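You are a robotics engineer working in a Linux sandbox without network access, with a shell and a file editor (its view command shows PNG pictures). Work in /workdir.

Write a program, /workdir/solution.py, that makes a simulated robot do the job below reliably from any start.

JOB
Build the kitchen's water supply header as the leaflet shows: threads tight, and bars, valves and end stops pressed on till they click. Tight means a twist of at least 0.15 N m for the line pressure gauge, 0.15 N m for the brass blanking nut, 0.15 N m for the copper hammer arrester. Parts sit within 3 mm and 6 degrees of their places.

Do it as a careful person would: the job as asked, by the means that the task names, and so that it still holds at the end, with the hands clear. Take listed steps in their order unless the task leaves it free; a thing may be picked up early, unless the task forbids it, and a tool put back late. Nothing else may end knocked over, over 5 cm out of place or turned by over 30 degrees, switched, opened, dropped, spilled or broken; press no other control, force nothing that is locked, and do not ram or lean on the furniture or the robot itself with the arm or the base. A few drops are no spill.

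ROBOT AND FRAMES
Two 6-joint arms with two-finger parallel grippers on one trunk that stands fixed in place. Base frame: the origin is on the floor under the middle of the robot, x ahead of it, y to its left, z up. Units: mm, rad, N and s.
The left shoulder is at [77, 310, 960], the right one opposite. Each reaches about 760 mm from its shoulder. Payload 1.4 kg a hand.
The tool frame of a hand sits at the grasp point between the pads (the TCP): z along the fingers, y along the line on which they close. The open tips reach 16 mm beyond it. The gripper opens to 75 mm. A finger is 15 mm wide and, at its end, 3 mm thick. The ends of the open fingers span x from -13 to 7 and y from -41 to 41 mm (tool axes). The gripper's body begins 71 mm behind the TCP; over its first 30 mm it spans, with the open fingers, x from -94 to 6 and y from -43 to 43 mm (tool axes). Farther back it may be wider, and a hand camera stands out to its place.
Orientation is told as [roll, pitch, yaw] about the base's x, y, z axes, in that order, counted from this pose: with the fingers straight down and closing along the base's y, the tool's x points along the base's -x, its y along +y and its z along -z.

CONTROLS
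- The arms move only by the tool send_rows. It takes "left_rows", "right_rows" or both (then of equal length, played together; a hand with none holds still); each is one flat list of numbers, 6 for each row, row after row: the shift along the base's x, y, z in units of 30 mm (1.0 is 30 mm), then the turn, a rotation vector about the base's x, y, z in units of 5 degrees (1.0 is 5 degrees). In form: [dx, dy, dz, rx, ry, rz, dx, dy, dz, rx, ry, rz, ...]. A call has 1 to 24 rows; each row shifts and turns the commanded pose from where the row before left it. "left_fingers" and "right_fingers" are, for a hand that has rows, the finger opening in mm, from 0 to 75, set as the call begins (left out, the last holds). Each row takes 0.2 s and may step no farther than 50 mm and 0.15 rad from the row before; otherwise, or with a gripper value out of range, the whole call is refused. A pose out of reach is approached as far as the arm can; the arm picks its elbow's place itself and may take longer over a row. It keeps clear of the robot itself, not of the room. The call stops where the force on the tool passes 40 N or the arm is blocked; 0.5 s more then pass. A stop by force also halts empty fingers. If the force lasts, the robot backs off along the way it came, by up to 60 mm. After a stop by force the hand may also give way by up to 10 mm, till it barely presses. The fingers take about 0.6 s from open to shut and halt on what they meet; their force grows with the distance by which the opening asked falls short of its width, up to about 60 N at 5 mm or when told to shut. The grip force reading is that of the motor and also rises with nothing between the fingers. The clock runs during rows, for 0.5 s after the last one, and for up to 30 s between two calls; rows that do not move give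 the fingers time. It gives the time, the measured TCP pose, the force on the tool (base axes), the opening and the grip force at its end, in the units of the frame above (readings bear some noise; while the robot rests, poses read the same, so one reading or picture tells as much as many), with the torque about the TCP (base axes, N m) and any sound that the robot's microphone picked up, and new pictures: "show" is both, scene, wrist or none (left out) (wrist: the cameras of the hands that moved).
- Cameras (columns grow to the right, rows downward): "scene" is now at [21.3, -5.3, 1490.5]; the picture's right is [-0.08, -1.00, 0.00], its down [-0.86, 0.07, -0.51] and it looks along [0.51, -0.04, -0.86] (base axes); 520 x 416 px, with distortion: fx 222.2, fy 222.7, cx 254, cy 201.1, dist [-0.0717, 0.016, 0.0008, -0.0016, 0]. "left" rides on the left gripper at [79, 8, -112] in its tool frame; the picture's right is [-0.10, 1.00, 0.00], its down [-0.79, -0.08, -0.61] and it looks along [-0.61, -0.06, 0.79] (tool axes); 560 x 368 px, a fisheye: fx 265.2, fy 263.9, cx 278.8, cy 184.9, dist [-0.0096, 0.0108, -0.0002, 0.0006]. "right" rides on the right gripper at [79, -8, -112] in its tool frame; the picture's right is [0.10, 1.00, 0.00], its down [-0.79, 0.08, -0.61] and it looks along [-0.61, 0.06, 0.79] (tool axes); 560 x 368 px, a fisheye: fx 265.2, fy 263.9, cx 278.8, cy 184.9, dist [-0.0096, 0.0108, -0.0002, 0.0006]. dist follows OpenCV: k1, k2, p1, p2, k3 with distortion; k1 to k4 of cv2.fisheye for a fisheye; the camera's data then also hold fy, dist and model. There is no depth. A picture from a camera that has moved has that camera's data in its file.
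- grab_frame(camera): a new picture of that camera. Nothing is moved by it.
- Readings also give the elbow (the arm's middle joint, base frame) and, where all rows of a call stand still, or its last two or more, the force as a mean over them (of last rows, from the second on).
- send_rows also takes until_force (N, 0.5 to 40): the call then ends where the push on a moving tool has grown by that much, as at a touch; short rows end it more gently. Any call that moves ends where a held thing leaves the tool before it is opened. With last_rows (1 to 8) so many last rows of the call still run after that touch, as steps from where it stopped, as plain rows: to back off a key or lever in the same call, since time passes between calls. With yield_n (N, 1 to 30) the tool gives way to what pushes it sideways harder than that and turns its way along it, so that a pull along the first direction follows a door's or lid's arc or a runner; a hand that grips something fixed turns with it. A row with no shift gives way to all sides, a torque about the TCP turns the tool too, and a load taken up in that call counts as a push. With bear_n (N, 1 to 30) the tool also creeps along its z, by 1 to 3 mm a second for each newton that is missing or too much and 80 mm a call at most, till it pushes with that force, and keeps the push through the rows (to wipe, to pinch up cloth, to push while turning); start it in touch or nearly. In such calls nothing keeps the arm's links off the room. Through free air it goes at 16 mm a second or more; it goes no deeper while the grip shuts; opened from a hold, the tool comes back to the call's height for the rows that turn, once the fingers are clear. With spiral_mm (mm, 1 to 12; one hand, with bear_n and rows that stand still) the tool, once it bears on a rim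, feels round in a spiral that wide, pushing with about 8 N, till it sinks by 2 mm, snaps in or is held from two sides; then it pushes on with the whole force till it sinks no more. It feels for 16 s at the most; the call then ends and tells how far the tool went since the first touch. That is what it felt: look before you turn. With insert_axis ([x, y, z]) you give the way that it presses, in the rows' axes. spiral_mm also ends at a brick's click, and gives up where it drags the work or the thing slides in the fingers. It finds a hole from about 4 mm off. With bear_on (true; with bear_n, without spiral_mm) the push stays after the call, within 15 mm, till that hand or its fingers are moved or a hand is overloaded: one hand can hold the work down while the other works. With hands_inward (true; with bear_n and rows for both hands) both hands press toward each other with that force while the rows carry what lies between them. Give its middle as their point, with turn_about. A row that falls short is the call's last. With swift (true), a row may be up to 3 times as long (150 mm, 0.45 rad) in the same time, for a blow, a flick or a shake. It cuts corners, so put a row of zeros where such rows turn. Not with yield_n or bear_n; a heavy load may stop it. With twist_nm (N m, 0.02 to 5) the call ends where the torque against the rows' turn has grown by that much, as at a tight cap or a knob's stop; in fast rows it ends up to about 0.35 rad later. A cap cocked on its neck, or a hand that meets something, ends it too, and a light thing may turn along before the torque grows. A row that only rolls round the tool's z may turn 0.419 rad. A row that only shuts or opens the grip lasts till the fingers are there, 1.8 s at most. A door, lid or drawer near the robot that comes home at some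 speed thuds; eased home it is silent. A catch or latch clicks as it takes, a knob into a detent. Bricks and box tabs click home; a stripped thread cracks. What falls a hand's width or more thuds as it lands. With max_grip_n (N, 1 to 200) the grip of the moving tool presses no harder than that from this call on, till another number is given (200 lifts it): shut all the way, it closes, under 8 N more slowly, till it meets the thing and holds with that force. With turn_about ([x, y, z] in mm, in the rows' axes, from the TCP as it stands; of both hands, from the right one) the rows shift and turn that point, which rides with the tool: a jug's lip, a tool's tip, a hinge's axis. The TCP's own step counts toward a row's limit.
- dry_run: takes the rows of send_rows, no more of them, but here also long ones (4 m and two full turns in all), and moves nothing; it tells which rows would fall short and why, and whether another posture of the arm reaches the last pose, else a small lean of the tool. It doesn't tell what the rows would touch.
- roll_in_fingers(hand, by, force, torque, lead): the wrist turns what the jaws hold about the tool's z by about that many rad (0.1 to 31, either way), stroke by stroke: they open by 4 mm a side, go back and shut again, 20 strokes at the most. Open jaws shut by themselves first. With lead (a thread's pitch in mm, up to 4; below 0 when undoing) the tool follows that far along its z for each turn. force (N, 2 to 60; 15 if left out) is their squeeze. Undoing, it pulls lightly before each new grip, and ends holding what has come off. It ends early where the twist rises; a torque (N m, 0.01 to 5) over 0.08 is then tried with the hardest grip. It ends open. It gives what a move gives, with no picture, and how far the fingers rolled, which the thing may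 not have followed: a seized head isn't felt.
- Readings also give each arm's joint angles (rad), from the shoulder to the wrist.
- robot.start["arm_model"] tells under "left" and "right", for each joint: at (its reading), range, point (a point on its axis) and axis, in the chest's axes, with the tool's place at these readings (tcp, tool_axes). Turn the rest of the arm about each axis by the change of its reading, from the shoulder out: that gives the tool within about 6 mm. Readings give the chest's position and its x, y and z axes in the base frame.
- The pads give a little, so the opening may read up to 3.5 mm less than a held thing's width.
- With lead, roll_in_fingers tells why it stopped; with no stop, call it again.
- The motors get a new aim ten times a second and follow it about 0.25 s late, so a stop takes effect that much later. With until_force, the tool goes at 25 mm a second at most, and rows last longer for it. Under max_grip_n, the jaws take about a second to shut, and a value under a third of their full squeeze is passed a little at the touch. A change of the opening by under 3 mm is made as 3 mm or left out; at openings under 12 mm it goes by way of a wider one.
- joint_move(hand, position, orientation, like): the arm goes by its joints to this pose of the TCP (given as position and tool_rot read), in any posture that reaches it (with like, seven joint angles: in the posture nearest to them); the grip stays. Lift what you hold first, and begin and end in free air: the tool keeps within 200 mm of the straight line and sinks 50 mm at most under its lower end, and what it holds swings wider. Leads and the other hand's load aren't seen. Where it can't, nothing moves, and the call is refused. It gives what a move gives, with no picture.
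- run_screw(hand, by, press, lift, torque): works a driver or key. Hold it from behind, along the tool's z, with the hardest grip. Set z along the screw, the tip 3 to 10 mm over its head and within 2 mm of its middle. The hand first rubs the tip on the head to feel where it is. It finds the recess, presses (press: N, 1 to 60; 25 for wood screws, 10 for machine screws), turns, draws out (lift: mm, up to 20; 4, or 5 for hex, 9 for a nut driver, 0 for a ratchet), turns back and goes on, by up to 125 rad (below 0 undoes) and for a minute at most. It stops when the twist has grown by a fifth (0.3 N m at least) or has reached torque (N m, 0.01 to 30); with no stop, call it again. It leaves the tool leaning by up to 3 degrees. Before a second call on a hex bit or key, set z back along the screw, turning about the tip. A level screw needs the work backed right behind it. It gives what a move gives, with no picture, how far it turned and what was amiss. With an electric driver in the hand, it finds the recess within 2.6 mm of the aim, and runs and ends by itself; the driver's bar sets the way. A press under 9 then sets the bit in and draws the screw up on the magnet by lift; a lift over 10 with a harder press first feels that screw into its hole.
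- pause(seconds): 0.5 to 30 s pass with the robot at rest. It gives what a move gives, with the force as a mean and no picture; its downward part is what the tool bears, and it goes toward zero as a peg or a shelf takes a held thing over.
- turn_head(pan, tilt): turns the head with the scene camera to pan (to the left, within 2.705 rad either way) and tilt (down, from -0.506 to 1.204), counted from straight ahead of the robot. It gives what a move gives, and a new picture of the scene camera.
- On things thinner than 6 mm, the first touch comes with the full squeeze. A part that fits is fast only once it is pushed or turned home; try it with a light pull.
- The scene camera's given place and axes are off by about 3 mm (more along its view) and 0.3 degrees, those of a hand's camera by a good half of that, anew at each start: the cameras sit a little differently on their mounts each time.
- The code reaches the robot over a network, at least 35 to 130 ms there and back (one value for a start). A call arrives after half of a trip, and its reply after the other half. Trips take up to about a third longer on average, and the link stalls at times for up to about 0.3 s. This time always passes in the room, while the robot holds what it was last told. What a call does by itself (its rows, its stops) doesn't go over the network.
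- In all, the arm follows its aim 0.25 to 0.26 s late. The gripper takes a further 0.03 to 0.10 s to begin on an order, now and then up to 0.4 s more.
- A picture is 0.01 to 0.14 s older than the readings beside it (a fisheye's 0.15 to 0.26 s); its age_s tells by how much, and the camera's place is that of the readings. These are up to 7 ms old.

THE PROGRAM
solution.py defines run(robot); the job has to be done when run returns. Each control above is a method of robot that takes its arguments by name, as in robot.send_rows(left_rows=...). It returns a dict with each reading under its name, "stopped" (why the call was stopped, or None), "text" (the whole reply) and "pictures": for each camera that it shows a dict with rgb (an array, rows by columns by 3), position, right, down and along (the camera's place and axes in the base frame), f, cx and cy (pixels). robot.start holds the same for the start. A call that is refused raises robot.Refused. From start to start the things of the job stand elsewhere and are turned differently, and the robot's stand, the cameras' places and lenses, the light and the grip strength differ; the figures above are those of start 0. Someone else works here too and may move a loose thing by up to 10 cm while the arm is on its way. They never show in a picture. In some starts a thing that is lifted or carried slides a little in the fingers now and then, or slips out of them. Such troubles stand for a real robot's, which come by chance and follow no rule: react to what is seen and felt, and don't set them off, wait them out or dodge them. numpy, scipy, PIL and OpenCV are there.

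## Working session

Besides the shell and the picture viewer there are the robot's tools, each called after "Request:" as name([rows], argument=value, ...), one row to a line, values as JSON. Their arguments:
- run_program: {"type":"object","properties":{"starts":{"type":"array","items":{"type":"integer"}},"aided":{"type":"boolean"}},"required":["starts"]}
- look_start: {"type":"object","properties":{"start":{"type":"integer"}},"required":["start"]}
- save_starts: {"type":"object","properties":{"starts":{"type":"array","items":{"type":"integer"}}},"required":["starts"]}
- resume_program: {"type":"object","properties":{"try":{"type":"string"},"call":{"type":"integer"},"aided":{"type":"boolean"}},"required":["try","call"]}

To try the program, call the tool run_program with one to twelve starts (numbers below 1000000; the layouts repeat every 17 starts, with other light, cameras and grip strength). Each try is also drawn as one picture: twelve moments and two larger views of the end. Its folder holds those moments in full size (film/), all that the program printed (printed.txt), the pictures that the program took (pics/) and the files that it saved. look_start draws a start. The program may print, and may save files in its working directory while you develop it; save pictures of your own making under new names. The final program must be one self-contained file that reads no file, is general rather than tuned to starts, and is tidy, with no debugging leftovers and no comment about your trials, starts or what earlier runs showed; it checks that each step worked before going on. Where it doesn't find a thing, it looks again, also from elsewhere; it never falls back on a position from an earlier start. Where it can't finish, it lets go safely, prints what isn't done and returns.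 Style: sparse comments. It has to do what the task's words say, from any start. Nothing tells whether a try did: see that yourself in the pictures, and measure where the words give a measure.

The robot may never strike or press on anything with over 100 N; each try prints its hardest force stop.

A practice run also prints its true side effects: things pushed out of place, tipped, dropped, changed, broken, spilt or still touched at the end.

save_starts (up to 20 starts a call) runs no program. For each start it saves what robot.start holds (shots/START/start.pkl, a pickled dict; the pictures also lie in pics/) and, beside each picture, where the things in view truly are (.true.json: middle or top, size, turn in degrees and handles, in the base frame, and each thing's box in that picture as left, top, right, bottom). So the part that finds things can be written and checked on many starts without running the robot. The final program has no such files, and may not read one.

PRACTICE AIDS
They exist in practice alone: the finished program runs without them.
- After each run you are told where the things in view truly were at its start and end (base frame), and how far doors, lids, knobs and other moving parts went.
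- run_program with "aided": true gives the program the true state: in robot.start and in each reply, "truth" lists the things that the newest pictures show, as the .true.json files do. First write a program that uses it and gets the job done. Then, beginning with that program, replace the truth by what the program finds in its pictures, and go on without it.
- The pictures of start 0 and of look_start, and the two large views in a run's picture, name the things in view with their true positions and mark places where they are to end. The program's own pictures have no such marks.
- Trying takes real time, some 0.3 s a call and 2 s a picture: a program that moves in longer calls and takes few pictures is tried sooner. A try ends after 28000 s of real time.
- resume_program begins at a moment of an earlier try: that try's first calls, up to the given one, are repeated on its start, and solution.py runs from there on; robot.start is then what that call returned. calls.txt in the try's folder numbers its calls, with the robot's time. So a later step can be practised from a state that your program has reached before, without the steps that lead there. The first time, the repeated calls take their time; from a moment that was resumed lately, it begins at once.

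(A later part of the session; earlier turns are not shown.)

```bash
cd /workdir; cat src/g_find.py; cat src/h_job.py
```

```text
# ---------------------------------------------------------------- finding

GRID = np.stack(np.meshgrid(np.arange(250, 790, 5.0), np.arange(-680, 681, 5.0), [0], indexing="ij"), -1).reshape(-1, 3)
FLATS = ("board", "tray")
HEAD_VIEWS = ((0, 0.95), (0.3, 1.1), (-0.3, 0.85))
BOARD_VIEWS = ((-60, 90, 172, -30, 12), (10, 60, 142, -55, 42), (30, 70, 122, 5, 42), (-20, 10, 102, -25, 30), (-170, 130, 122, -45, 5))
TRAY_VIEWS = ((40, -10, 150, -30, 35), (30, 30, 150, 30, 30), (-70, 20, 150, 0, 5), (-140, -40, 130, 25, 0), (-110, 90, 130, -30, 5))
SLOTS = list(zip(np.linspace(-112, 112, 5), ("red", "blue", "blue", "red", "blue")))
TRAY_SEATS = (
    [("bar", "red", upright([10, 70, 0.5])), ("arrester", "", upright([84.3, -2, 0.4]))]
    + [("stop", "", upright([x, -72, 0.4])) for x, _ in SLOTS],
    [("bar", "blue", upright([10.3, -70.3, 0.6]))]
    + [("valve", colour, upright([x + 0.4, 2, 0.4], -np.pi / 2)) for x, colour in SLOTS]
    + [("pipe", colour, upright([x, 68, 0])) for x, colour in SLOTS])


def attitudes(thing):
    """The ways in which a thing may rest, with its first mark over the origin."""
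    yaws = np.arange(-12, 13, 4) * DEG if thing.kind in FLATS else YAWS if thing.kind == "bar" else [0]
    turns = [rot(EZ * yaw) for yaw in yaws]
    if thing.kind == "bar":
        turns += [turn @ rot(EX * side * np.pi / 2) for turn in turns for side in (1, -1)]
    elif thing.kind not in FLATS:
        lying = rot(EY * (65 if thing.kind == "gauge" else 90) * DEG) @ rot(EZ * np.pi / 2)
        turns += [rot(EZ * yaw) @ lying for yaw in YAWS[:36 if thing.kind == "gauge" else 18:3]]
    return [pose([*-(R @ thing.shape.marks[0][1])[:2], -(thing.shape.corners @ R[2]).min()], R) for R in turns]


def variants(thing, T):
    """The poses that fill about the same room as this one."""
    spins = dict(valve=YAWS[::3], nut=YAWS[:6:3], gauge=YAWS[:6:3], arrester=YAWS[:6:3]).get(thing.kind, [0])
    one_way = thing.kind in ("valve", "gauge", "bar") or thing.kind == "arrester" and stands(T)
    return [end @ upright(0, spin) for end in ([T] if one_way else [T, end_over_end(thing, T)]) for spin in spins]


class Colours:
    """What a shot shows of each paint, outside of the things that are known."""

    def __init__(self, shot, world):
        self.shot, self.view, self.maps = shot, inverse(shot.camera()[0]), {}
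        self.open = np.ones(shot.rgb.shape[:2], np.uint8)
        for _, shape, T in world.scenery(shot):
            for corners, (_, paint, *_) in zip(shape.parts, shape.solids):
                X = apply(T, (corners[:, None] + corners).reshape(-1, 3) / 2 if len(corners) == 8 else corners)
                if paint not in (PAINT["wood"], PAINT["green"]) and (X[:, 2] > 5).any():
                    cv2.fillConvexPoly(self.open, cv2.convexHull(np.round(shot.lens.project(X[X[:, 2] > 5])).astype(np.int32)), 0)
        self.open = cv2.erode(self.open, np.ones((3, 3), np.uint8))
        self.tints = cv2.GaussianBlur(colour_features(shot.rgb), (0, 0), 1.5 if shot.arm else 0.6)
        seen, rows, columns = self.pixels(GRID[::7] + EZ * BENCH_HEIGHT)
        around = self.tints[rows[seen], columns[seen]]
        around = around[norm(around - TINTS[PAINT["bench"]], axis=1) < 0.3]
        self.bench = np.median(np.vstack([around, TINTS[PAINT["bench"]]]), 0)

    def pixels(self, points):
        X = apply(self.view, points)
        uv = self.shot.lens.project(X)
        seen = self.shot.shows(uv) & (X[..., 2] > 5)
        columns, rows = np.moveaxis(np.round(uv * seen[..., None]).astype(int), -1, 0)
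        return seen & (self.open[rows, columns] > 0), rows, columns

    def likeness(self, paint, points):
        if paint not in self.maps:
            weights = np.float32([1, 1, 1 if paint in (PAINT["white"], PAINT["black"]) else 0.3])
            want, step = (TINTS[paint] - TINTS[PAINT["bench"]]) * weights, (self.tints - self.bench) * weights
            along = step @ unit(want)
            self.maps[paint] = (np.clip(2 * along / norm(want) - 0.3, 0, 1)
                                * np.clip(5 * along / (norm(step, axis=2) + 1e-6) - 3.6, 0, 1)).astype(np.float32)
        seen, rows, columns = self.pixels(points)
        return np.array([self.maps[paint][rows, columns] * seen, seen])


def colour_votes(thing, colours, floor):
    """Poses of a thing for which the shots show its paints, each with a score; the best first."""
    def score(marks, T, cells):
        like, seen = sum(c.likeness(paint, cells + apply(T, point)) for c in colours for paint, point in marks)
        return like / (seen + 0.5 * len(marks))

    marks, votes, likely = thing.shape.marks, [], {}
    halo = [(marks[0][0], point) for point in RING[::3] * (thing.shape.reach + 15)]
    for number, T in enumerate(attitudes(thing)):
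        height = round(apply(T, marks[0][1])[2] / 4)
        if height not in likely:
            first = score(marks[:1], T, floor)
            likely[height] = floor[np.argsort(-first)[:min(1500, (first > 0.1).sum())]]
        cells = likely[height]
        scores = score(marks, T, cells) - score(halo, pose(apply(T, thing.shape.middle) * [1, 1, 0]), cells)
        votes += [(s, number, shifted(T, cell)) for s, cell in zip(scores, cells) if s > 0.12]
    return sorted(votes, key=lambda vote: -vote[0])


def candidates(thing, colours, floor):
    """The best poses of a thing by colour, spot by spot."""
    votes = colour_votes(thing, colours, floor)
    middles = np.reshape([apply(T, thing.shape.middle)[:2] for *_, T in votes], (-1, 2))
    left = np.ones(len(votes), bool)
    while left.any():
        top = left.argmax()
        near = left & (norm(middles - middles[top], axis=1) < max(22, 0.7 * thing.shape.reach))
        left &= ~near
        poses = {}
        for i in np.flatnonzero(near):
            if votes[i][0] > 0.7 * votes[top][0]:
                poses.setdefault(votes[i][1], votes[i][2])
        yield apply(votes[top][2], thing.shape.middle), list(poses.values())


def merit(sightings):
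    return sum(s.held - 0.3 * s.count for s in sightings)


def convincing(sightings):
    return [s for s in sightings if s.held > 0.35 * s.count]


def new_thing(kind, colour="", frame=None):
    return Thing(kind, colour, SHAPES[kind](colour) if colour else SHAPES[kind](), frame)


class Finder(Hands):
    def floor(self):
        """The grid of spots, each at the height of the bench, tray or board there."""
        slabs = [apply(t.T, t.shape.parts[0]) for t in self.world.things if t.kind in FLATS]
        x, y, _ = apply(inverse(self.world.things[0].T), GRID).T
        grid = GRID[(x > -255) & (x < 150) & (abs(y) < 640)]
        return grid + Relief(slabs, BENCH_HEIGHT, np.inf).over(grid)[:, :1] * EZ

    def find_flat(self, shots, kind, shape, seats=()):
        """Finds the board or a tray in the last overview; a tray comes with the parts that it should hold."""
        world, shot, fits = self.world, shots[-1], []
        spots = candidates(Thing(kind, "", shape), [Colours(shot, world)], GRID + EZ * BENCH_HEIGHT)
        for _, (T, *_) in itertools.islice(spots, 3):
            things = [Thing(kind, "", shape, world.add(Frame(T), spread([12, 12, 0.7], [0.05, 0.05, 3])))]
            for part, colour, seat in seats:
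                link = things[0].frame, lever(T[:3, :3] @ seat[:3, 3])
                doubt = spread([0.8, 0.8, 0.3], [0.1, 0.1, 0.3 if part == "bar" else 15])
                things.append(new_thing(part, colour, world.add(Frame(T @ seat), doubt, [link])))
            fits.append((things, world.match([shot], things, (3, 1.5))))
        things, sightings = max(fits, key=lambda fit: merit(fit[1]), default=((), ()))
        self.trace("flat", things[0], [round(quality(f[1]) * 100) for f in fits])
        if quality(sightings) > 0.35:
            world.things += things
            world.accept(convincing(sightings))
        self.settle(shots)
        return quality(sightings) > 0.35

    def learn(self, shot, widths=()):
        self.world.accept(convincing(self.world.match([shot], self.world.things, widths)))

    def review(self, shots):
        """Fits everything to all these shots anew, and drops the parts that they don't show."""
        world = self.world
        found = [s for shot in shots for s in world.match([shot], world.things)]
        for thing in world.things[:]:
            q = quality([s for s in found if s.thing is thing and s.shot.arm])
            self.trace("review", thing, round(q * 100))
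            if thing.kind not in FLATS and q < 0.42:
                world.things.remove(thing)
        world.sightings = []
        world.accept([s for s in convincing(found) if s.thing in world.things])
        self.settle(shots)

    def survey(self):
        """Finds the board and the trays, and learns the arms' errors from close views of them."""
        for arm in self.arms:
            arm.follow([shifted(arm.T, EZ * max(0, 950 - arm.T[2, 3])), arm.home])
        flats = [("board", board_shape()), *(("tray", tray_shape(i), TRAY_SEATS[i]) for i in (0, 1))]
        shots = []
        for view in HEAD_VIEWS:
            if flats:
                shots.append(self.overview(*view))
            while flats and self.find_flat(shots, *flats[0]):
                flats.pop(0)
        if flats:
            raise Trouble(f"a {flats[0][0]} is nowhere in sight")
        board, *trays = self.world.things[:1] + [t for t in self.world.things if t.kind == "tray"]
        for arm in self.arms:
            tray = max(trays, key=lambda t: arm.sign * t.p[1])
            for middle, views in ((board.p, BOARD_VIEWS), (tray.p, TRAY_VIEWS)):
                for x, y, z, yaw, tilt in views:
                    poses = (tool_pose(middle + [x, arm.sign * y, z], arm.sign * yaw * DEG, t * DEG) for t in range(tilt, 66, 5))
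                    for T in itertools.islice((T for T in poses if arm.ease(T) > 0), 1):
                        arm.follow([T], rest=1)
                        shots.append(self.shoot(arm))
                        self.learn(shots[-1], (6, 3, 1.5))
            arm.follow([arm.home])
        self.review(shots)
        return shots

    def viewpoints(self, point):
        """An arm, and two poses from which its camera has a close, free view of a point."""
        relief = self.relief()
        ways = np.array(list(itertools.product((0, 45, 90), np.arange(0, 51, 5) * DEG, YAWS)))
        poses = np.array([tool_pose(point, yaw, tilt) @ pose([-20, 0, -100 - 25 * tilt - extra]) for extra, tilt, yaw in ways])
        choices = []
        for arm in self.arms:
            eyes = (poses @ arm.given_mount)[:, :3, 3]
            sight = point + (eyes - point)[:, None] * np.linspace(0.05, 0.8, 40)[:, None]
            costs = ways[:, 0] / 60 + ways[:, 1] ** 2 + 3 * (relief.over(sight)[..., 0] > sight[..., 2]).any(1)
            costs[(arm.ease(poses) < 3) | (relief.clearance(poses, arm.skin(75)) < 15)] = np.inf
            first = costs.argmin()
            again = costs + 3 * np.maximum(1 - norm(eyes - eyes[first], axis=1) / 150, 0)
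            choices.append((costs.min() + again.min(), arm, poses[[first, again.argmin()]]))
        cost, arm, views = min(choices, key=lambda choice: choice[0])
        return arm, views if np.isfinite(cost) else []

    def close_shots(self, point, count=2):
        arm, views = self.viewpoints(point)
        shots = []
        for T in views[:count]:
            self.clear_for(arm)
            arm.go(T, self.relief(), 75)
            shots.append(self.shoot(arm))
            self.learn(shots[-1])
        return shots

    def fit(self, thing, poses, shots, widths):
        """Fits a thing's outline from each of these poses; gives the best pose, its frame and its sightings."""
        fits = []
        for T in poses:
            if abs(T[2, 2]) > 0.99 and thing.kind != "bar":
                doubt = spread([3, 3, 0.7], [0.3, 0.3, 15])
            else:
                arm = lever(-T[:3, :3] @ thing.shape.middle)
                doubt = arm @ spread([4, 4, 3], 5 if thing.kind == "bar" else 12) @ arm.T
            thing.frame = self.world.add(Frame(T), doubt)
            found = self.world.match(shots, [thing], widths)
            fits.append((found[0].shot.camera()[0] @ found[0].T if found else T, thing.frame, found))
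        return max(fits, key=lambda fit: merit(fit[2]))

    def make_out(self, thing, poses, shots):
        T, *_ = self.fit(thing, poses, shots, (3, 1.5))
        return self.fit(thing, variants(thing, T), shots, (1.5,))[1:]

    def examine(self, thing, point, shots):
        """Tells if these close shots show the thing near this point, and takes it in if so."""
        floor = self.floor()
        floor = floor[norm((floor - point)[:, :2], axis=1) < 30 + thing.shape.reach]
        for _, poses in itertools.islice(candidates(thing, [Colours(s, self.world) for s in shots], floor), 2):
            thing.frame, found = self.make_out(thing, poses, shots)
            twin = dict(nut="stop", stop="nut").get(thing.kind)
            rival = self.make_out(new_thing(twin), poses, shots)[1] if twin and quality(found) > 0.43 else []
            self.trace("examine", thing, thing.p, thing.T[:3, 2], len(poses), round(quality(found) * 100), round(merit(found)), round(merit(rival)))
            if quality(found) > 0.43 and merit(found) > max(merit(rival), 15):
                self.world.things.append(thing)
                self.world.accept(found)
                return True
        return False

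    def searches(self, shots):
        """Sets of shots in which to look for a lost thing, each more thorough than the last."""
        yield shots or [self.shoot(arm) for arm in self.arms]
        for view in HEAD_VIEWS[:2]:
            for arm in self.arms:
                self.go_home(arm)
            yield [self.overview(*view)]
        for side, x in itertools.product((1, -1), (-160, 30)):
            yield [shot for y in (40, 200, 360, 500)
                   for shot in self.close_shots(np.array([self.world.things[0].p[0] + x, side * y, BENCH_HEIGHT + 20]), 1)]

    def find(self, thing, shots=()):
        """Looks for a thing that isn't where it should be, first in these shots."""
        if thing in self.world.things:
            self.world.things.remove(thing)
        tried = []
        for wide in self.searches(list(shots)):
            spots = candidates(thing, [Colours(s, self.world) for s in wide], self.floor()) if wide else ()
            for point, _ in list(itertools.islice(spots, 3)):
                if all(norm(point - other) > 20 for other in tried):
                    tried.append(point)
                    close = self.close_shots(point)
                    found = close and self.examine(thing, point, close)
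                    self.settle(shots)
                    if found:
                        return
        raise Trouble(f"the {thing.name} can't be found")
# ---------------------------------------------------------------- the job

OUTLETS = (("red", 1), ("red", 0), ("blue", 1), ("blue", 2), ("blue", 0))
STEPS = ([("bar", "red", None), ("bar", "blue", None), ("nut", "red", 2), ("gauge", "blue", 3)]
         + [("valve", *outlet) for outlet in OUTLETS] + [("arrester", "red", 3)]
         + [(kind, *outlet) for kind in ("pipe", "stop") for outlet in OUTLETS])


def part_for(step):
    kind, row, _ = step
    return kind, row if kind in ("bar", "valve", "pipe") else ""


def describe(step):
    kind, row, port = step
    return f"the {row} bar" if port is None else f"the {kind} at port {port + 1} of the {row} bar"


class Job(Finder):
    def __init__(self, robot):
        super().__init__(robot)
        self.parts, self.fitted = [], {}

    def take_stock(self):
        shots = self.survey()
        self.parts = [t for t in self.world.things if t.kind not in FLATS]
        missing = [part_for(step) for step in STEPS]
        for thing in self.parts:
            missing.remove((thing.kind, thing.colour))
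        # Parts with colours of their own come first, so that their brass isn't taken for the nut or a stop.
        for part in sorted(missing, key=lambda part: ("bar", "arrester", "gauge", "valve", "pipe", "nut", "stop").index(part[0])):
            self.parts.append(new_thing(*part))
            try:
                self.find(self.parts[-1], shots)
            except Trouble as trouble:
                self.recover(trouble)
        self.settle()

    def seat(self, step):
        kind, row, port = step
        if kind == "bar":
            return self.world.things[0].T @ upright([ROW if row == "red" else -ROW, 0, 8.4], -np.pi / 2)
        T = self.fitted["bar", row, None].T @ upright([PORTS[port], 0, 27.8], -np.pi / 2)
        if kind in ("pipe", "stop"):
            mate = self.fitted["valve" if kind == "pipe" else "pipe", row, port]
            return upright(apply(mate.T, EZ * (2 * mate.shape.middle[2] - MATES[kind][0])) if kind == "pipe" else
                           apply(mate.T, EZ * 75) - EZ * MATES[kind][0])
        return T

    def in_place(self, thing, seat):
        off, turn = offsets(thing, seat), rotvec((inverse(seat) @ thing.T)[:3, :3])
        self.trace("check", thing, off, turn / DEG)
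        return (norm(off[:, :2], axis=1).max() < 2.5 and off[:, 2].max() < 1.8 and angle_between(thing.T[:3, 2], EZ) < 5 * DEG
                and (thing.kind not in ("bar", "valve") or abs(turn[2]) < 4.5 * DEG))

    def choose(self, step):
        """The loose part for this step that is the easiest to bring."""
        loose = [t for t in self.parts if (t.kind, t.colour) == part_for(step) and t not in self.fitted.values()]
        known = [t for t in loose if t in self.world.things]
        handy = [t for t in known if stands(t.T)] or known or loose[:1]
        return handy[0] if len(handy) == 1 else min(handy, key=lambda t: self.plan(t, self.seat(step)).cost)

    def fetch(self, thing, step):
        """Takes a part in a grip that suits its seat. Gives the arm, and the place as it is known at any time."""
        for toll in (2, 4, 8, 16, 32):
            leg = self.plan(thing, self.seat(step), toll)
            self.trace("leg", thing, leg)
            if not np.isfinite(leg.cost):
                break
            spin = inverse(self.seat(step)) @ leg.end
            self.take(leg.arm, thing, leg.grasp)
            if leg.final:
                return leg.arm, lambda: self.seat(step) @ spin
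            self.set_down(leg.arm, leg.end)
        raise Trouble(f"there is no way to take the {thing.name}")

    def push_on(self, thing, step):
        started = mated(thing, self.seat(step))
        arm, place = self.fetch(thing, step)
        clicks = self.clicks
        if not started:
            self.lower(arm, place)
        self.press(arm, place, clicks)
        if not self.look(arm, thing, [([0.7, 0.7, 1.5], [1, 1, 2] if thing.kind != "bar" else 0.5), ([2, 2, 5], 4)]):
            raise Lost(thing, "didn't stay on")
        if not self.in_place(thing, self.seat(step)):
            raise Trouble(f"the {thing.name} isn't home")
        if thing.kind != "pipe" and self.clicks == clicks:
            raise Trouble(f"the {thing.name} hasn't clicked")

    def screw_on(self, thing, step):
        if not mated(thing, self.seat(step)):
            arm, place = self.fetch(thing, step)
            self.lower(arm, place)
            self.catch_thread(arm, place)
        self.screw(thing, lambda: self.seat(step))

    def recover(self, trouble):
        """Gets both hands empty and clear."""
        print(trouble)
        if isinstance(trouble, Lost) and trouble.thing in self.world.things:
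            self.world.things.remove(trouble.thing)
        for arm in self.arms:
            try:
                if arm.load:
                    self.check_grip(arm)
                    self.put_away(arm)
            except Trouble as further:
                self.recover(further) if not arm.load else self.release(arm, arm.T)

    def mount(self, step):
        thing = self.choose(step)
        for _ in range(6):
            try:
                if thing not in self.world.things:
                    self.find(thing)
                (self.screw_on if thing.kind in THREADED else self.push_on)(thing, step)
                self.fitted[step] = thing
                return
            except Trouble as trouble:
                self.recover(trouble)
        raise Trouble(f"{describe(step)} won't go on")

    def build(self):
        if not self.parts:
            self.take_stock()
            self.trace("save", "stock")
        for step in STEPS:
            if step not in self.fitted:
                self.mount(step)
                self.trace("save", step)
        for arm in self.arms:
            self.go_home(arm)


def run(robot):
    job = Job(robot)
    try:
        job.build()
    except Trouble as trouble:
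        print(trouble)
    left = [describe(step) for step in STEPS if step not in job.fitted]
    print("Not done: " + ", ".join(left) if left else "The header is built.")
```

```bash
cd /workdir; cat dev/core.py dev/harness.py dev/t5.py dev/sh.py; cat solution.py
```

```text
import os,glob
os.environ.setdefault('OMP_NUM_THREADS','1');os.environ.setdefault('OPENBLAS_NUM_THREADS','1')
for _f in sorted(glob.glob('/workdir/src/*.py')): exec(compile(open(_f).read(),_f,'exec'))
import pickle,time
np.set_printoptions(precision=2,suppress=True,linewidth=200)
cv2.setNumThreads(1)
def draw(w,shot,things=None,s=2,crop=None):
    im=cv2.resize(np.ascontiguousarray((255*(np.asarray(shot.rgb,np.float32)[...,::-1]/255)**.8).astype(np.uint8)),None,fx=s,fy=s,interpolation=cv2.INTER_CUBIC)
    for o in w.outlines([shot],things or w.things):
        o.find_edges(3);o.pull(np.zeros(6),0)
        for uv,h in zip(o.uv,o.held):
            cv2.circle(im,tuple(np.round(((uv+.5)*s-.5)*16).astype(int)),16 if s>2 else 12,(0,255,0) if h>.5 else (255,0,255),-1,cv2.LINE_AA,4)
    if shot.arm: im=im[::-1,::-1]
    if crop: im=im[crop[1]*s:crop[3]*s,crop[0]*s:crop[2]*s]
    return np.ascontiguousarray(im)
from core import *
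import core,io,sys,traceback
SKIP=('taken','stops so far','stopped in','left_','right_','chest','head','time','left joints','right joints','truth')
def notes(r): return [l for l in r['text'].split('\n') if not l.startswith(SKIP)]
class Tap:
    """Logs calls; counts them for checkpoints."""
    def __init__(s,robot,n=0,verbose=False):
        s._r=robot;s.start=robot.start;s.Refused=robot.Refused;s.n=n;s.f=open('calls.pkl','wb');s.verbose=verbose;s.last=None;s.truth=None;s.t=0
        s._log('start',{},robot.start)
    def _log(s,name,kw,r):
        d={k:v for k,v in r.items() if k!='pictures'}
        d['pictures']={c:{**{k:v for k,v in p.items() if k!='rgb'},'png':cv2.imencode('.png',p['rgb'])[1]} for c,p in (r.get('pictures') or {}).items()}
        pickle.dump((s.n,name,kw,d),s.f);s.f.flush()
    def __getattr__(s,name):
        def f(**kw):
            s.n+=1;r=getattr(s._r,name)(**kw);s._log(name,kw,r);s.last=r;s.t=r.get('time',s.t)
            if r.get('truth'):s.truth=r['truth']
            if s.verbose and name!='grab_frame' and (notes(r) or r['stopped']):print(f'  #{s.n}',r['stopped'] or '',notes(r))
            return r
        return f
def readlog(path):
    out=[];f=open(path+'/calls.pkl','rb')
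    while True:
        try:n,name,kw,d=pickle.load(f)
        except Exception:return out
        for p in d['pictures'].values():p['rgb']=cv2.imdecode(p.pop('png'),1)
        out.append((n,name,kw,d))
def save(job,name):
    robot=job.robot;job.robot=None
    Shot.__getstate__=lambda s:{**s.__dict__,'blurs':{}}
    pickle.dump((robot.n,job),open(f'ck_{name}.pkl','wb'));job.robot=robot
    print(f'== checkpoint {name} at call {robot.n} t={robot.t}')
def load(path,robot=None,verbose=True):
    n,job=pickle.load(open(path if path.startswith('/') else '/workdir/runs/'+path,'rb'))
    job.robot=Tap(robot,n,verbose) if robot else None
    if not hasattr(job,'log'):job.log=[]
    for a in job.arms:
        for k,v in dict(unsure=3.,lead=np.zeros(6),wrench=np.zeros(6),contact=np.zeros(3)).items():a.__dict__.setdefault(k,v)
    return job
def pr(*a): print(*[np.round(x,1) if isinstance(x,(np.ndarray,float,np.floating)) else x for x in a],flush=True)
def d6(A,B): return difference(A,B)*[1,1,1,57.3,57.3,57.3]
def pix(sh,u,v,z,flipped=True):
    if flipped and sh.arm: u,v=559-u,367-v
    C=sh.camera()[0];d=C[:3,:3]@sh.lens.rays(np.array([u,v],float));return C[:3,3]+d*(z-C[2,3])/d[2]
def ortho(sh,X,half=40,n=400,z0=None,z1=None,grid=True):
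    """view of a vertical plane through X facing the camera"""
    C=sh.camera()[0];X=np.array(X,float);r=unit(cross(X-C[:3,3],EZ));k=n/(2*half)
    z0=-10 if z0 is None else z0;z1=z0+2*half if z1 is None else z1
    us=np.arange(-half,half,1/k);vs=np.arange(z1,z0,-1/k)
    P=X+us[None,:,None]*r+vs[:,None,None]*EZ
    uv=sh.lens.project(apply(inverse(C),P)).astype(np.float32)
    im=cv2.remap(sh.rgb,uv[...,0],uv[...,1],cv2.INTER_CUBIC)[...,::-1];im=np.ascontiguousarray((255*(im/255)**.75).astype(np.uint8));ov=im.copy()
    if grid:
        for a in range(-200,200,10):
            x=int((a+half)*k);y=int((z1-a)*k)
            cv2.line(ov,(x,0),(x,9999),(255,255,0));cv2.line(ov,(0,y),(9999,y),(255,255,0))
            for m in(im,ov):cv2.putText(m,str(a),(1,y-1),0,.35,(255,255,255))
    return cv2.addWeighted(im,.75,ov,.25,0)
def tri(obs):
    A=np.zeros((3,3));b=np.zeros(3);L=[]
    for sh,u,v in obs:
        if sh.arm:u,v=559-u,367-v
        C=sh.camera()[0];d=C[:3,:3]@sh.lens.rays(np.array([u,v],float));M=np.eye(3)-np.outer(d,d);A+=M;b+=M@C[:3,3];L.append((M,C[:3,3]))
    X=np.linalg.solve(A,b);return X.round(),round(max(norm(M@(X-c)) for M,c in L),1)
PINCH=np.array([-1,0,8.])
def grasp(p,yaw,tilt): return tool_pose(p,yaw*DEG,tilt*DEG)@pose(-PINCH)
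def named(rig,n,k=0): return [t for t in rig.world.things if t.name==n][k]
def look(rig,arms,things=None,widths=()):
    w=rig.world;S=[rig.shoot(a) for a in arms];rig.shots=getattr(rig,'shots',[])+S
    Q=[x for x in w.match(S,things or w.things,widths) if x.held>.3*x.count];w.accept(Q);rig.settle()
    for s in S: cv2.imwrite(f'ov_{rig.robot.n:03d}_{s.arm.side}.png',draw(w,s))
    rig.shots=[]
    return Q
def state(a,tag=''): pr(tag,'n',a.rig.robot.n,'t',a.rig.robot.t,'dq',(a.chain.solve(a.aim)-a.q)/DEG,'F',a.force,'M',a.torque*10,'gap',a.gap,a.rig.robot.last.get(a.side+'_finger_force'))

def inhand(rig,arms,t,goal=None,noise=None,widths=()):
    if noise: rig.rehome(t,t.holder,spread(*noise))
    f0=t.frame.value;Q=look(rig,arms,widths=widths)
    pr('  seen',t.name,'changed',d6(t.frame.value,f0),'q',round(float(quality([q for q in Q if q.thing is t]))*100),'off',None if goal is None else d6(t.T,goal))

def hands(path,robot=None,cls=None):
    rig=load(path,robot);rig.__class__=cls or Hands;rig.__dict__.pop('known_grasps',None);rig.__dict__.setdefault('clicks',0)
    for a in rig.arms:a.contact=PINCH
    return rig
def _shown(s,shot,t=None,q=0):
    cv2.imwrite(f'ov_{s.robot.n:04d}_{shot.arm.side}.jpg',draw(s.world,shot))
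    if t: pr(f'  #{s.robot.n} look',t.name,'q',round(q*100),t.p,rotvec(t.T[:3,:3])/DEG)
def _trace(s,tag,t,*a): pr(f'  #{s.robot.n} t={s.robot.t}',tag,t.name,*[x*[1,1,1,57.3,57.3,57.3] if np.shape(x)==(6,) else np.ravel(x) if np.ndim(x)>1 else x for x in a])
Hands.trace=_trace
Hands.shown=_shown
def yt(T): return round(heading(cross(T[:3,1],EZ))/DEG),round(np.arctan2(-T[2,0],-T[2,2])/DEG),*([round(np.arcsin(T[2,1])/DEG)] if abs(T[2,1])>.05 else [])
def leg(L,t): pr('LEG',t.name,L.arm.side,L.final,L.cost,'h',apply(L.grasp,PINCH),'from',yt(t.T@L.grasp),'to',yt(L.end@L.grasp),L.end[:3,3])
def seen(rig,a,t,goal=None,noise=(1,1.5)):
    rig.rehome(t,t.holder,spread(*noise));f0=t.frame.value;q=rig.look(a,t,(3,1.5))
    pr('  seen',t.name,'changed',d6(t.frame.value,f0),'q',round(float(q)*100),'off',None if goal is None else d6(t.T,goal))
def wr(a,point):
    T,J,_=a.chain.forward(a.q);tau=a.STIFFNESS*(a.chain.solve(a.aim)-a.q)
    W=np.linalg.solve((lever(T[:3,:3]@point)@J).T,tau*1000);return W*[1,1,1,1e-2,1e-2,1e-2]
def _shown(s,shot,t=None,q=0,mm=0):
    cv2.imwrite(f'ov_{s.robot.n:04d}_{shot.arm.side}.jpg',draw(s.world,shot),[cv2.IMWRITE_JPEG_QUALITY,80])
    pr(f'  #{s.robot.n} look',t.name,'q',round(q*100),'doubt',np.max(mm),t.p,rotvec(t.T[:3,:3])/DEG,*(['inhand',apply(inverse(t.frame.value),PINCH),yt(inverse(t.frame.value))] if t.holder else []))
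def _trace(s,tag,t,*a):
    if tag=='save':
        s.known_grasps,k={},s.known_grasps;save(s,t if isinstance(t,str) else '%02d'%STEPS.index(t));s.known_grasps=k
        print('   cpu',round(time.process_time()),flush=True);return
    if tag=='leg':return leg(a[0],t)
    if tag=='review':return print(t.name,a[0],end='; ')
    pr(f'  #{s.robot.n} t={s.robot.t}',tag,getattr(t,'name',None) or t.side,*[x*[1,1,1,57.3,57.3,57.3] if np.shape(x)==(6,) and tag not in('lower','check') or tag=='lower' and x is a[-1] else np.ravel(x) if np.ndim(x)>1 else x for x in a])
Hands.trace=_trace;Hands.shown=_shown
def full(robot,ck=None,then=None):
    out=sys.stdout;sys.stdout=open('log.txt','w',buffering=1);t0=time.time()
    if ck: job=hands(ck,robot,Job);job.known_grasps={}
    else: job=Job(Tap(robot,0,False))
    job.robot.verbose=True
    rec=Job.recover
    def recover(s,e): print(f'!! #{s.robot.n} t={s.robot.t}',repr(e));print(f'#{s.robot.n}',str(e)[:90],file=out);rec(s,e)
    Job.recover=recover
    try: (then or Job.build)(job)
    except Trouble as e: print('GAVE UP',e,file=out)
    except Exception: traceback.print_exc(file=sys.stdout);print(traceback.format_exc()[-500:],file=out)
    import resource
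    print('DONE',len(job.fitted),'of',len(STEPS),'cpu',round(time.process_time()),'real',round(time.time()-t0),'MB',resource.getrusage(0).ru_maxrss//1024,file=out)
def freefit(job,a,tag=''):
    w=job.world;shot=job.shoot(a);C0=shot.camera()[0]
    m=w.add(Frame(C0.copy()),spread(8,2));s2=copy.copy(shot);s2.mount,s2.arm=m,None
    near=[t for t in w.things if norm(t.p-a.T[:3,3])<400 and 'bar' not in t.name and not t.holder]
    S=convincing(w.match([s2],near,(6,3,1.5)))
    vals=[u.value for u in w.unknowns];away=w.away.copy()
    w.accept(S);C=m.value
    for u,v in zip(w.unknowns,vals):u.value=v
    w.sightings=[];w.away=away;w.covariance=None;job.settle()
    pr(tag,job.robot.n,job.robot.t,a.side,a.q/DEG,(a.chain.solve(a.aim)-a.q)/DEG,'q',round(quality(S)*100),d6(C,C0))
from harness import *
def seq(rig):
    w=rig.world;B=w.things[0].T
    bars={c:B@upright([x,0,8.4],-np.pi/2) for c,x in (('red',50),('blue',-50))}
    port=lambda c,i,h=0:bars[c]@upright([PORTS[i],0,27.8+h],-np.pi/2)
    V=[('red',1),('red',0),('blue',1),('blue',2),('blue',0)]
    yield from [('bar',c,bars[c]) for c in bars]
    yield 'nut','',port('red',2);yield 'gauge','',port('blue',3)
    yield from [('valve',c,port(c,i)) for c,i in V]
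    yield 'arrester','',port('red',3)
    yield from [('pipe',c,port(c,i,37)) for c,i in V]
    yield from [('stop','',port(c,i,93.4)) for c,i in V]
def sim(path):
    rig=hands(path,None,Finder);w=rig.world;done=[];rig.known_grasps={};print('==',path,w.things[0].p)
    for kind,col,goal in seq(rig):
        t0=time.time();C=[t for t in w.things if (t.kind,t.colour)==(kind,col) and t not in done];txt=''
        for k in range(3):
            C=[t for t in C if stands(t.T)] or C
            L,t=min(((rig.plan(t,goal),t) for t in C),key=lambda x:x[0].cost);C=[t]
            txt+=f' {L.arm.side[0]}{"L" if t.T[2,2]<.9 else ""} c{L.cost:.1f} h{apply(L.grasp,PINCH)[2]:.0f}{"E"*int(abs(L.grasp[2,1])>.8)} {yt(t.T@L.grasp)}>{yt(L.end@L.grasp)}'
            t.frame.value=L.end
            if L.final:break
        if kind in THREADED:
            a,g,ang=rig.best_stroke(t,goal);txt+=f' stroke {a.side[0]} {ang/DEG:.0f} {yt(g)} h{apply(g,PINCH)[2]:.0f}'
        done.append(t)
        if '-v' in sys.argv or kind in THREADED or L.cost>3 or k or 'L' in txt:print(t.name,txt,round(time.time()-t0,1))
for a in sys.argv[1:]:
    if a!='-v':sim(a)
import sys,cv2
from sheet import sheet
# usage: sh.py cols scale x0,y0,x1,y1 files...
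cols=int(sys.argv[1]);s=float(sys.argv[2]);c=[int(x) for x in sys.argv[3].split(',')]
ims=[cv2.imread(f)[c[1]:c[3],c[0]:c[2]] for f in sys.argv[4:]]
sheet(ims,'/workdir/v/a.png',cols,s,[f.split('/')[-1][:-4] for f in sys.argv[4:]])
import sys; sys.path.insert(0,'/workdir/dev')
from harness import *
def run(robot):
    job=hands('025_start74/ck_00.pkl',robot,Job);job.known_grasps={}
    t=named(job,'blue bar');a=job.right;job.clear_for(a)
    L=job.plan(t,job.seat(STEPS[1]));T=shifted(t.T@L.grasp,EZ*25)
    for k,T2 in enumerate((T,T,T@pose([0,0,0],rot(EZ*40*DEG)),tool_pose(T[:3,3]+[0,40,50],0,38*DEG))):
        if k!=1:job.go_home(a)
        if k==1:a.follow([shifted(T,[-30,30,0])],rest=1);a.follow([T],mm=8,rest=1)
        elif a.ease(T2)>-2:a.go(T2,job.relief(),45)
        else:continue
        freefit(job,a,'a');job.call('pause',seconds=1.0);freefit(job,a,'b')
```

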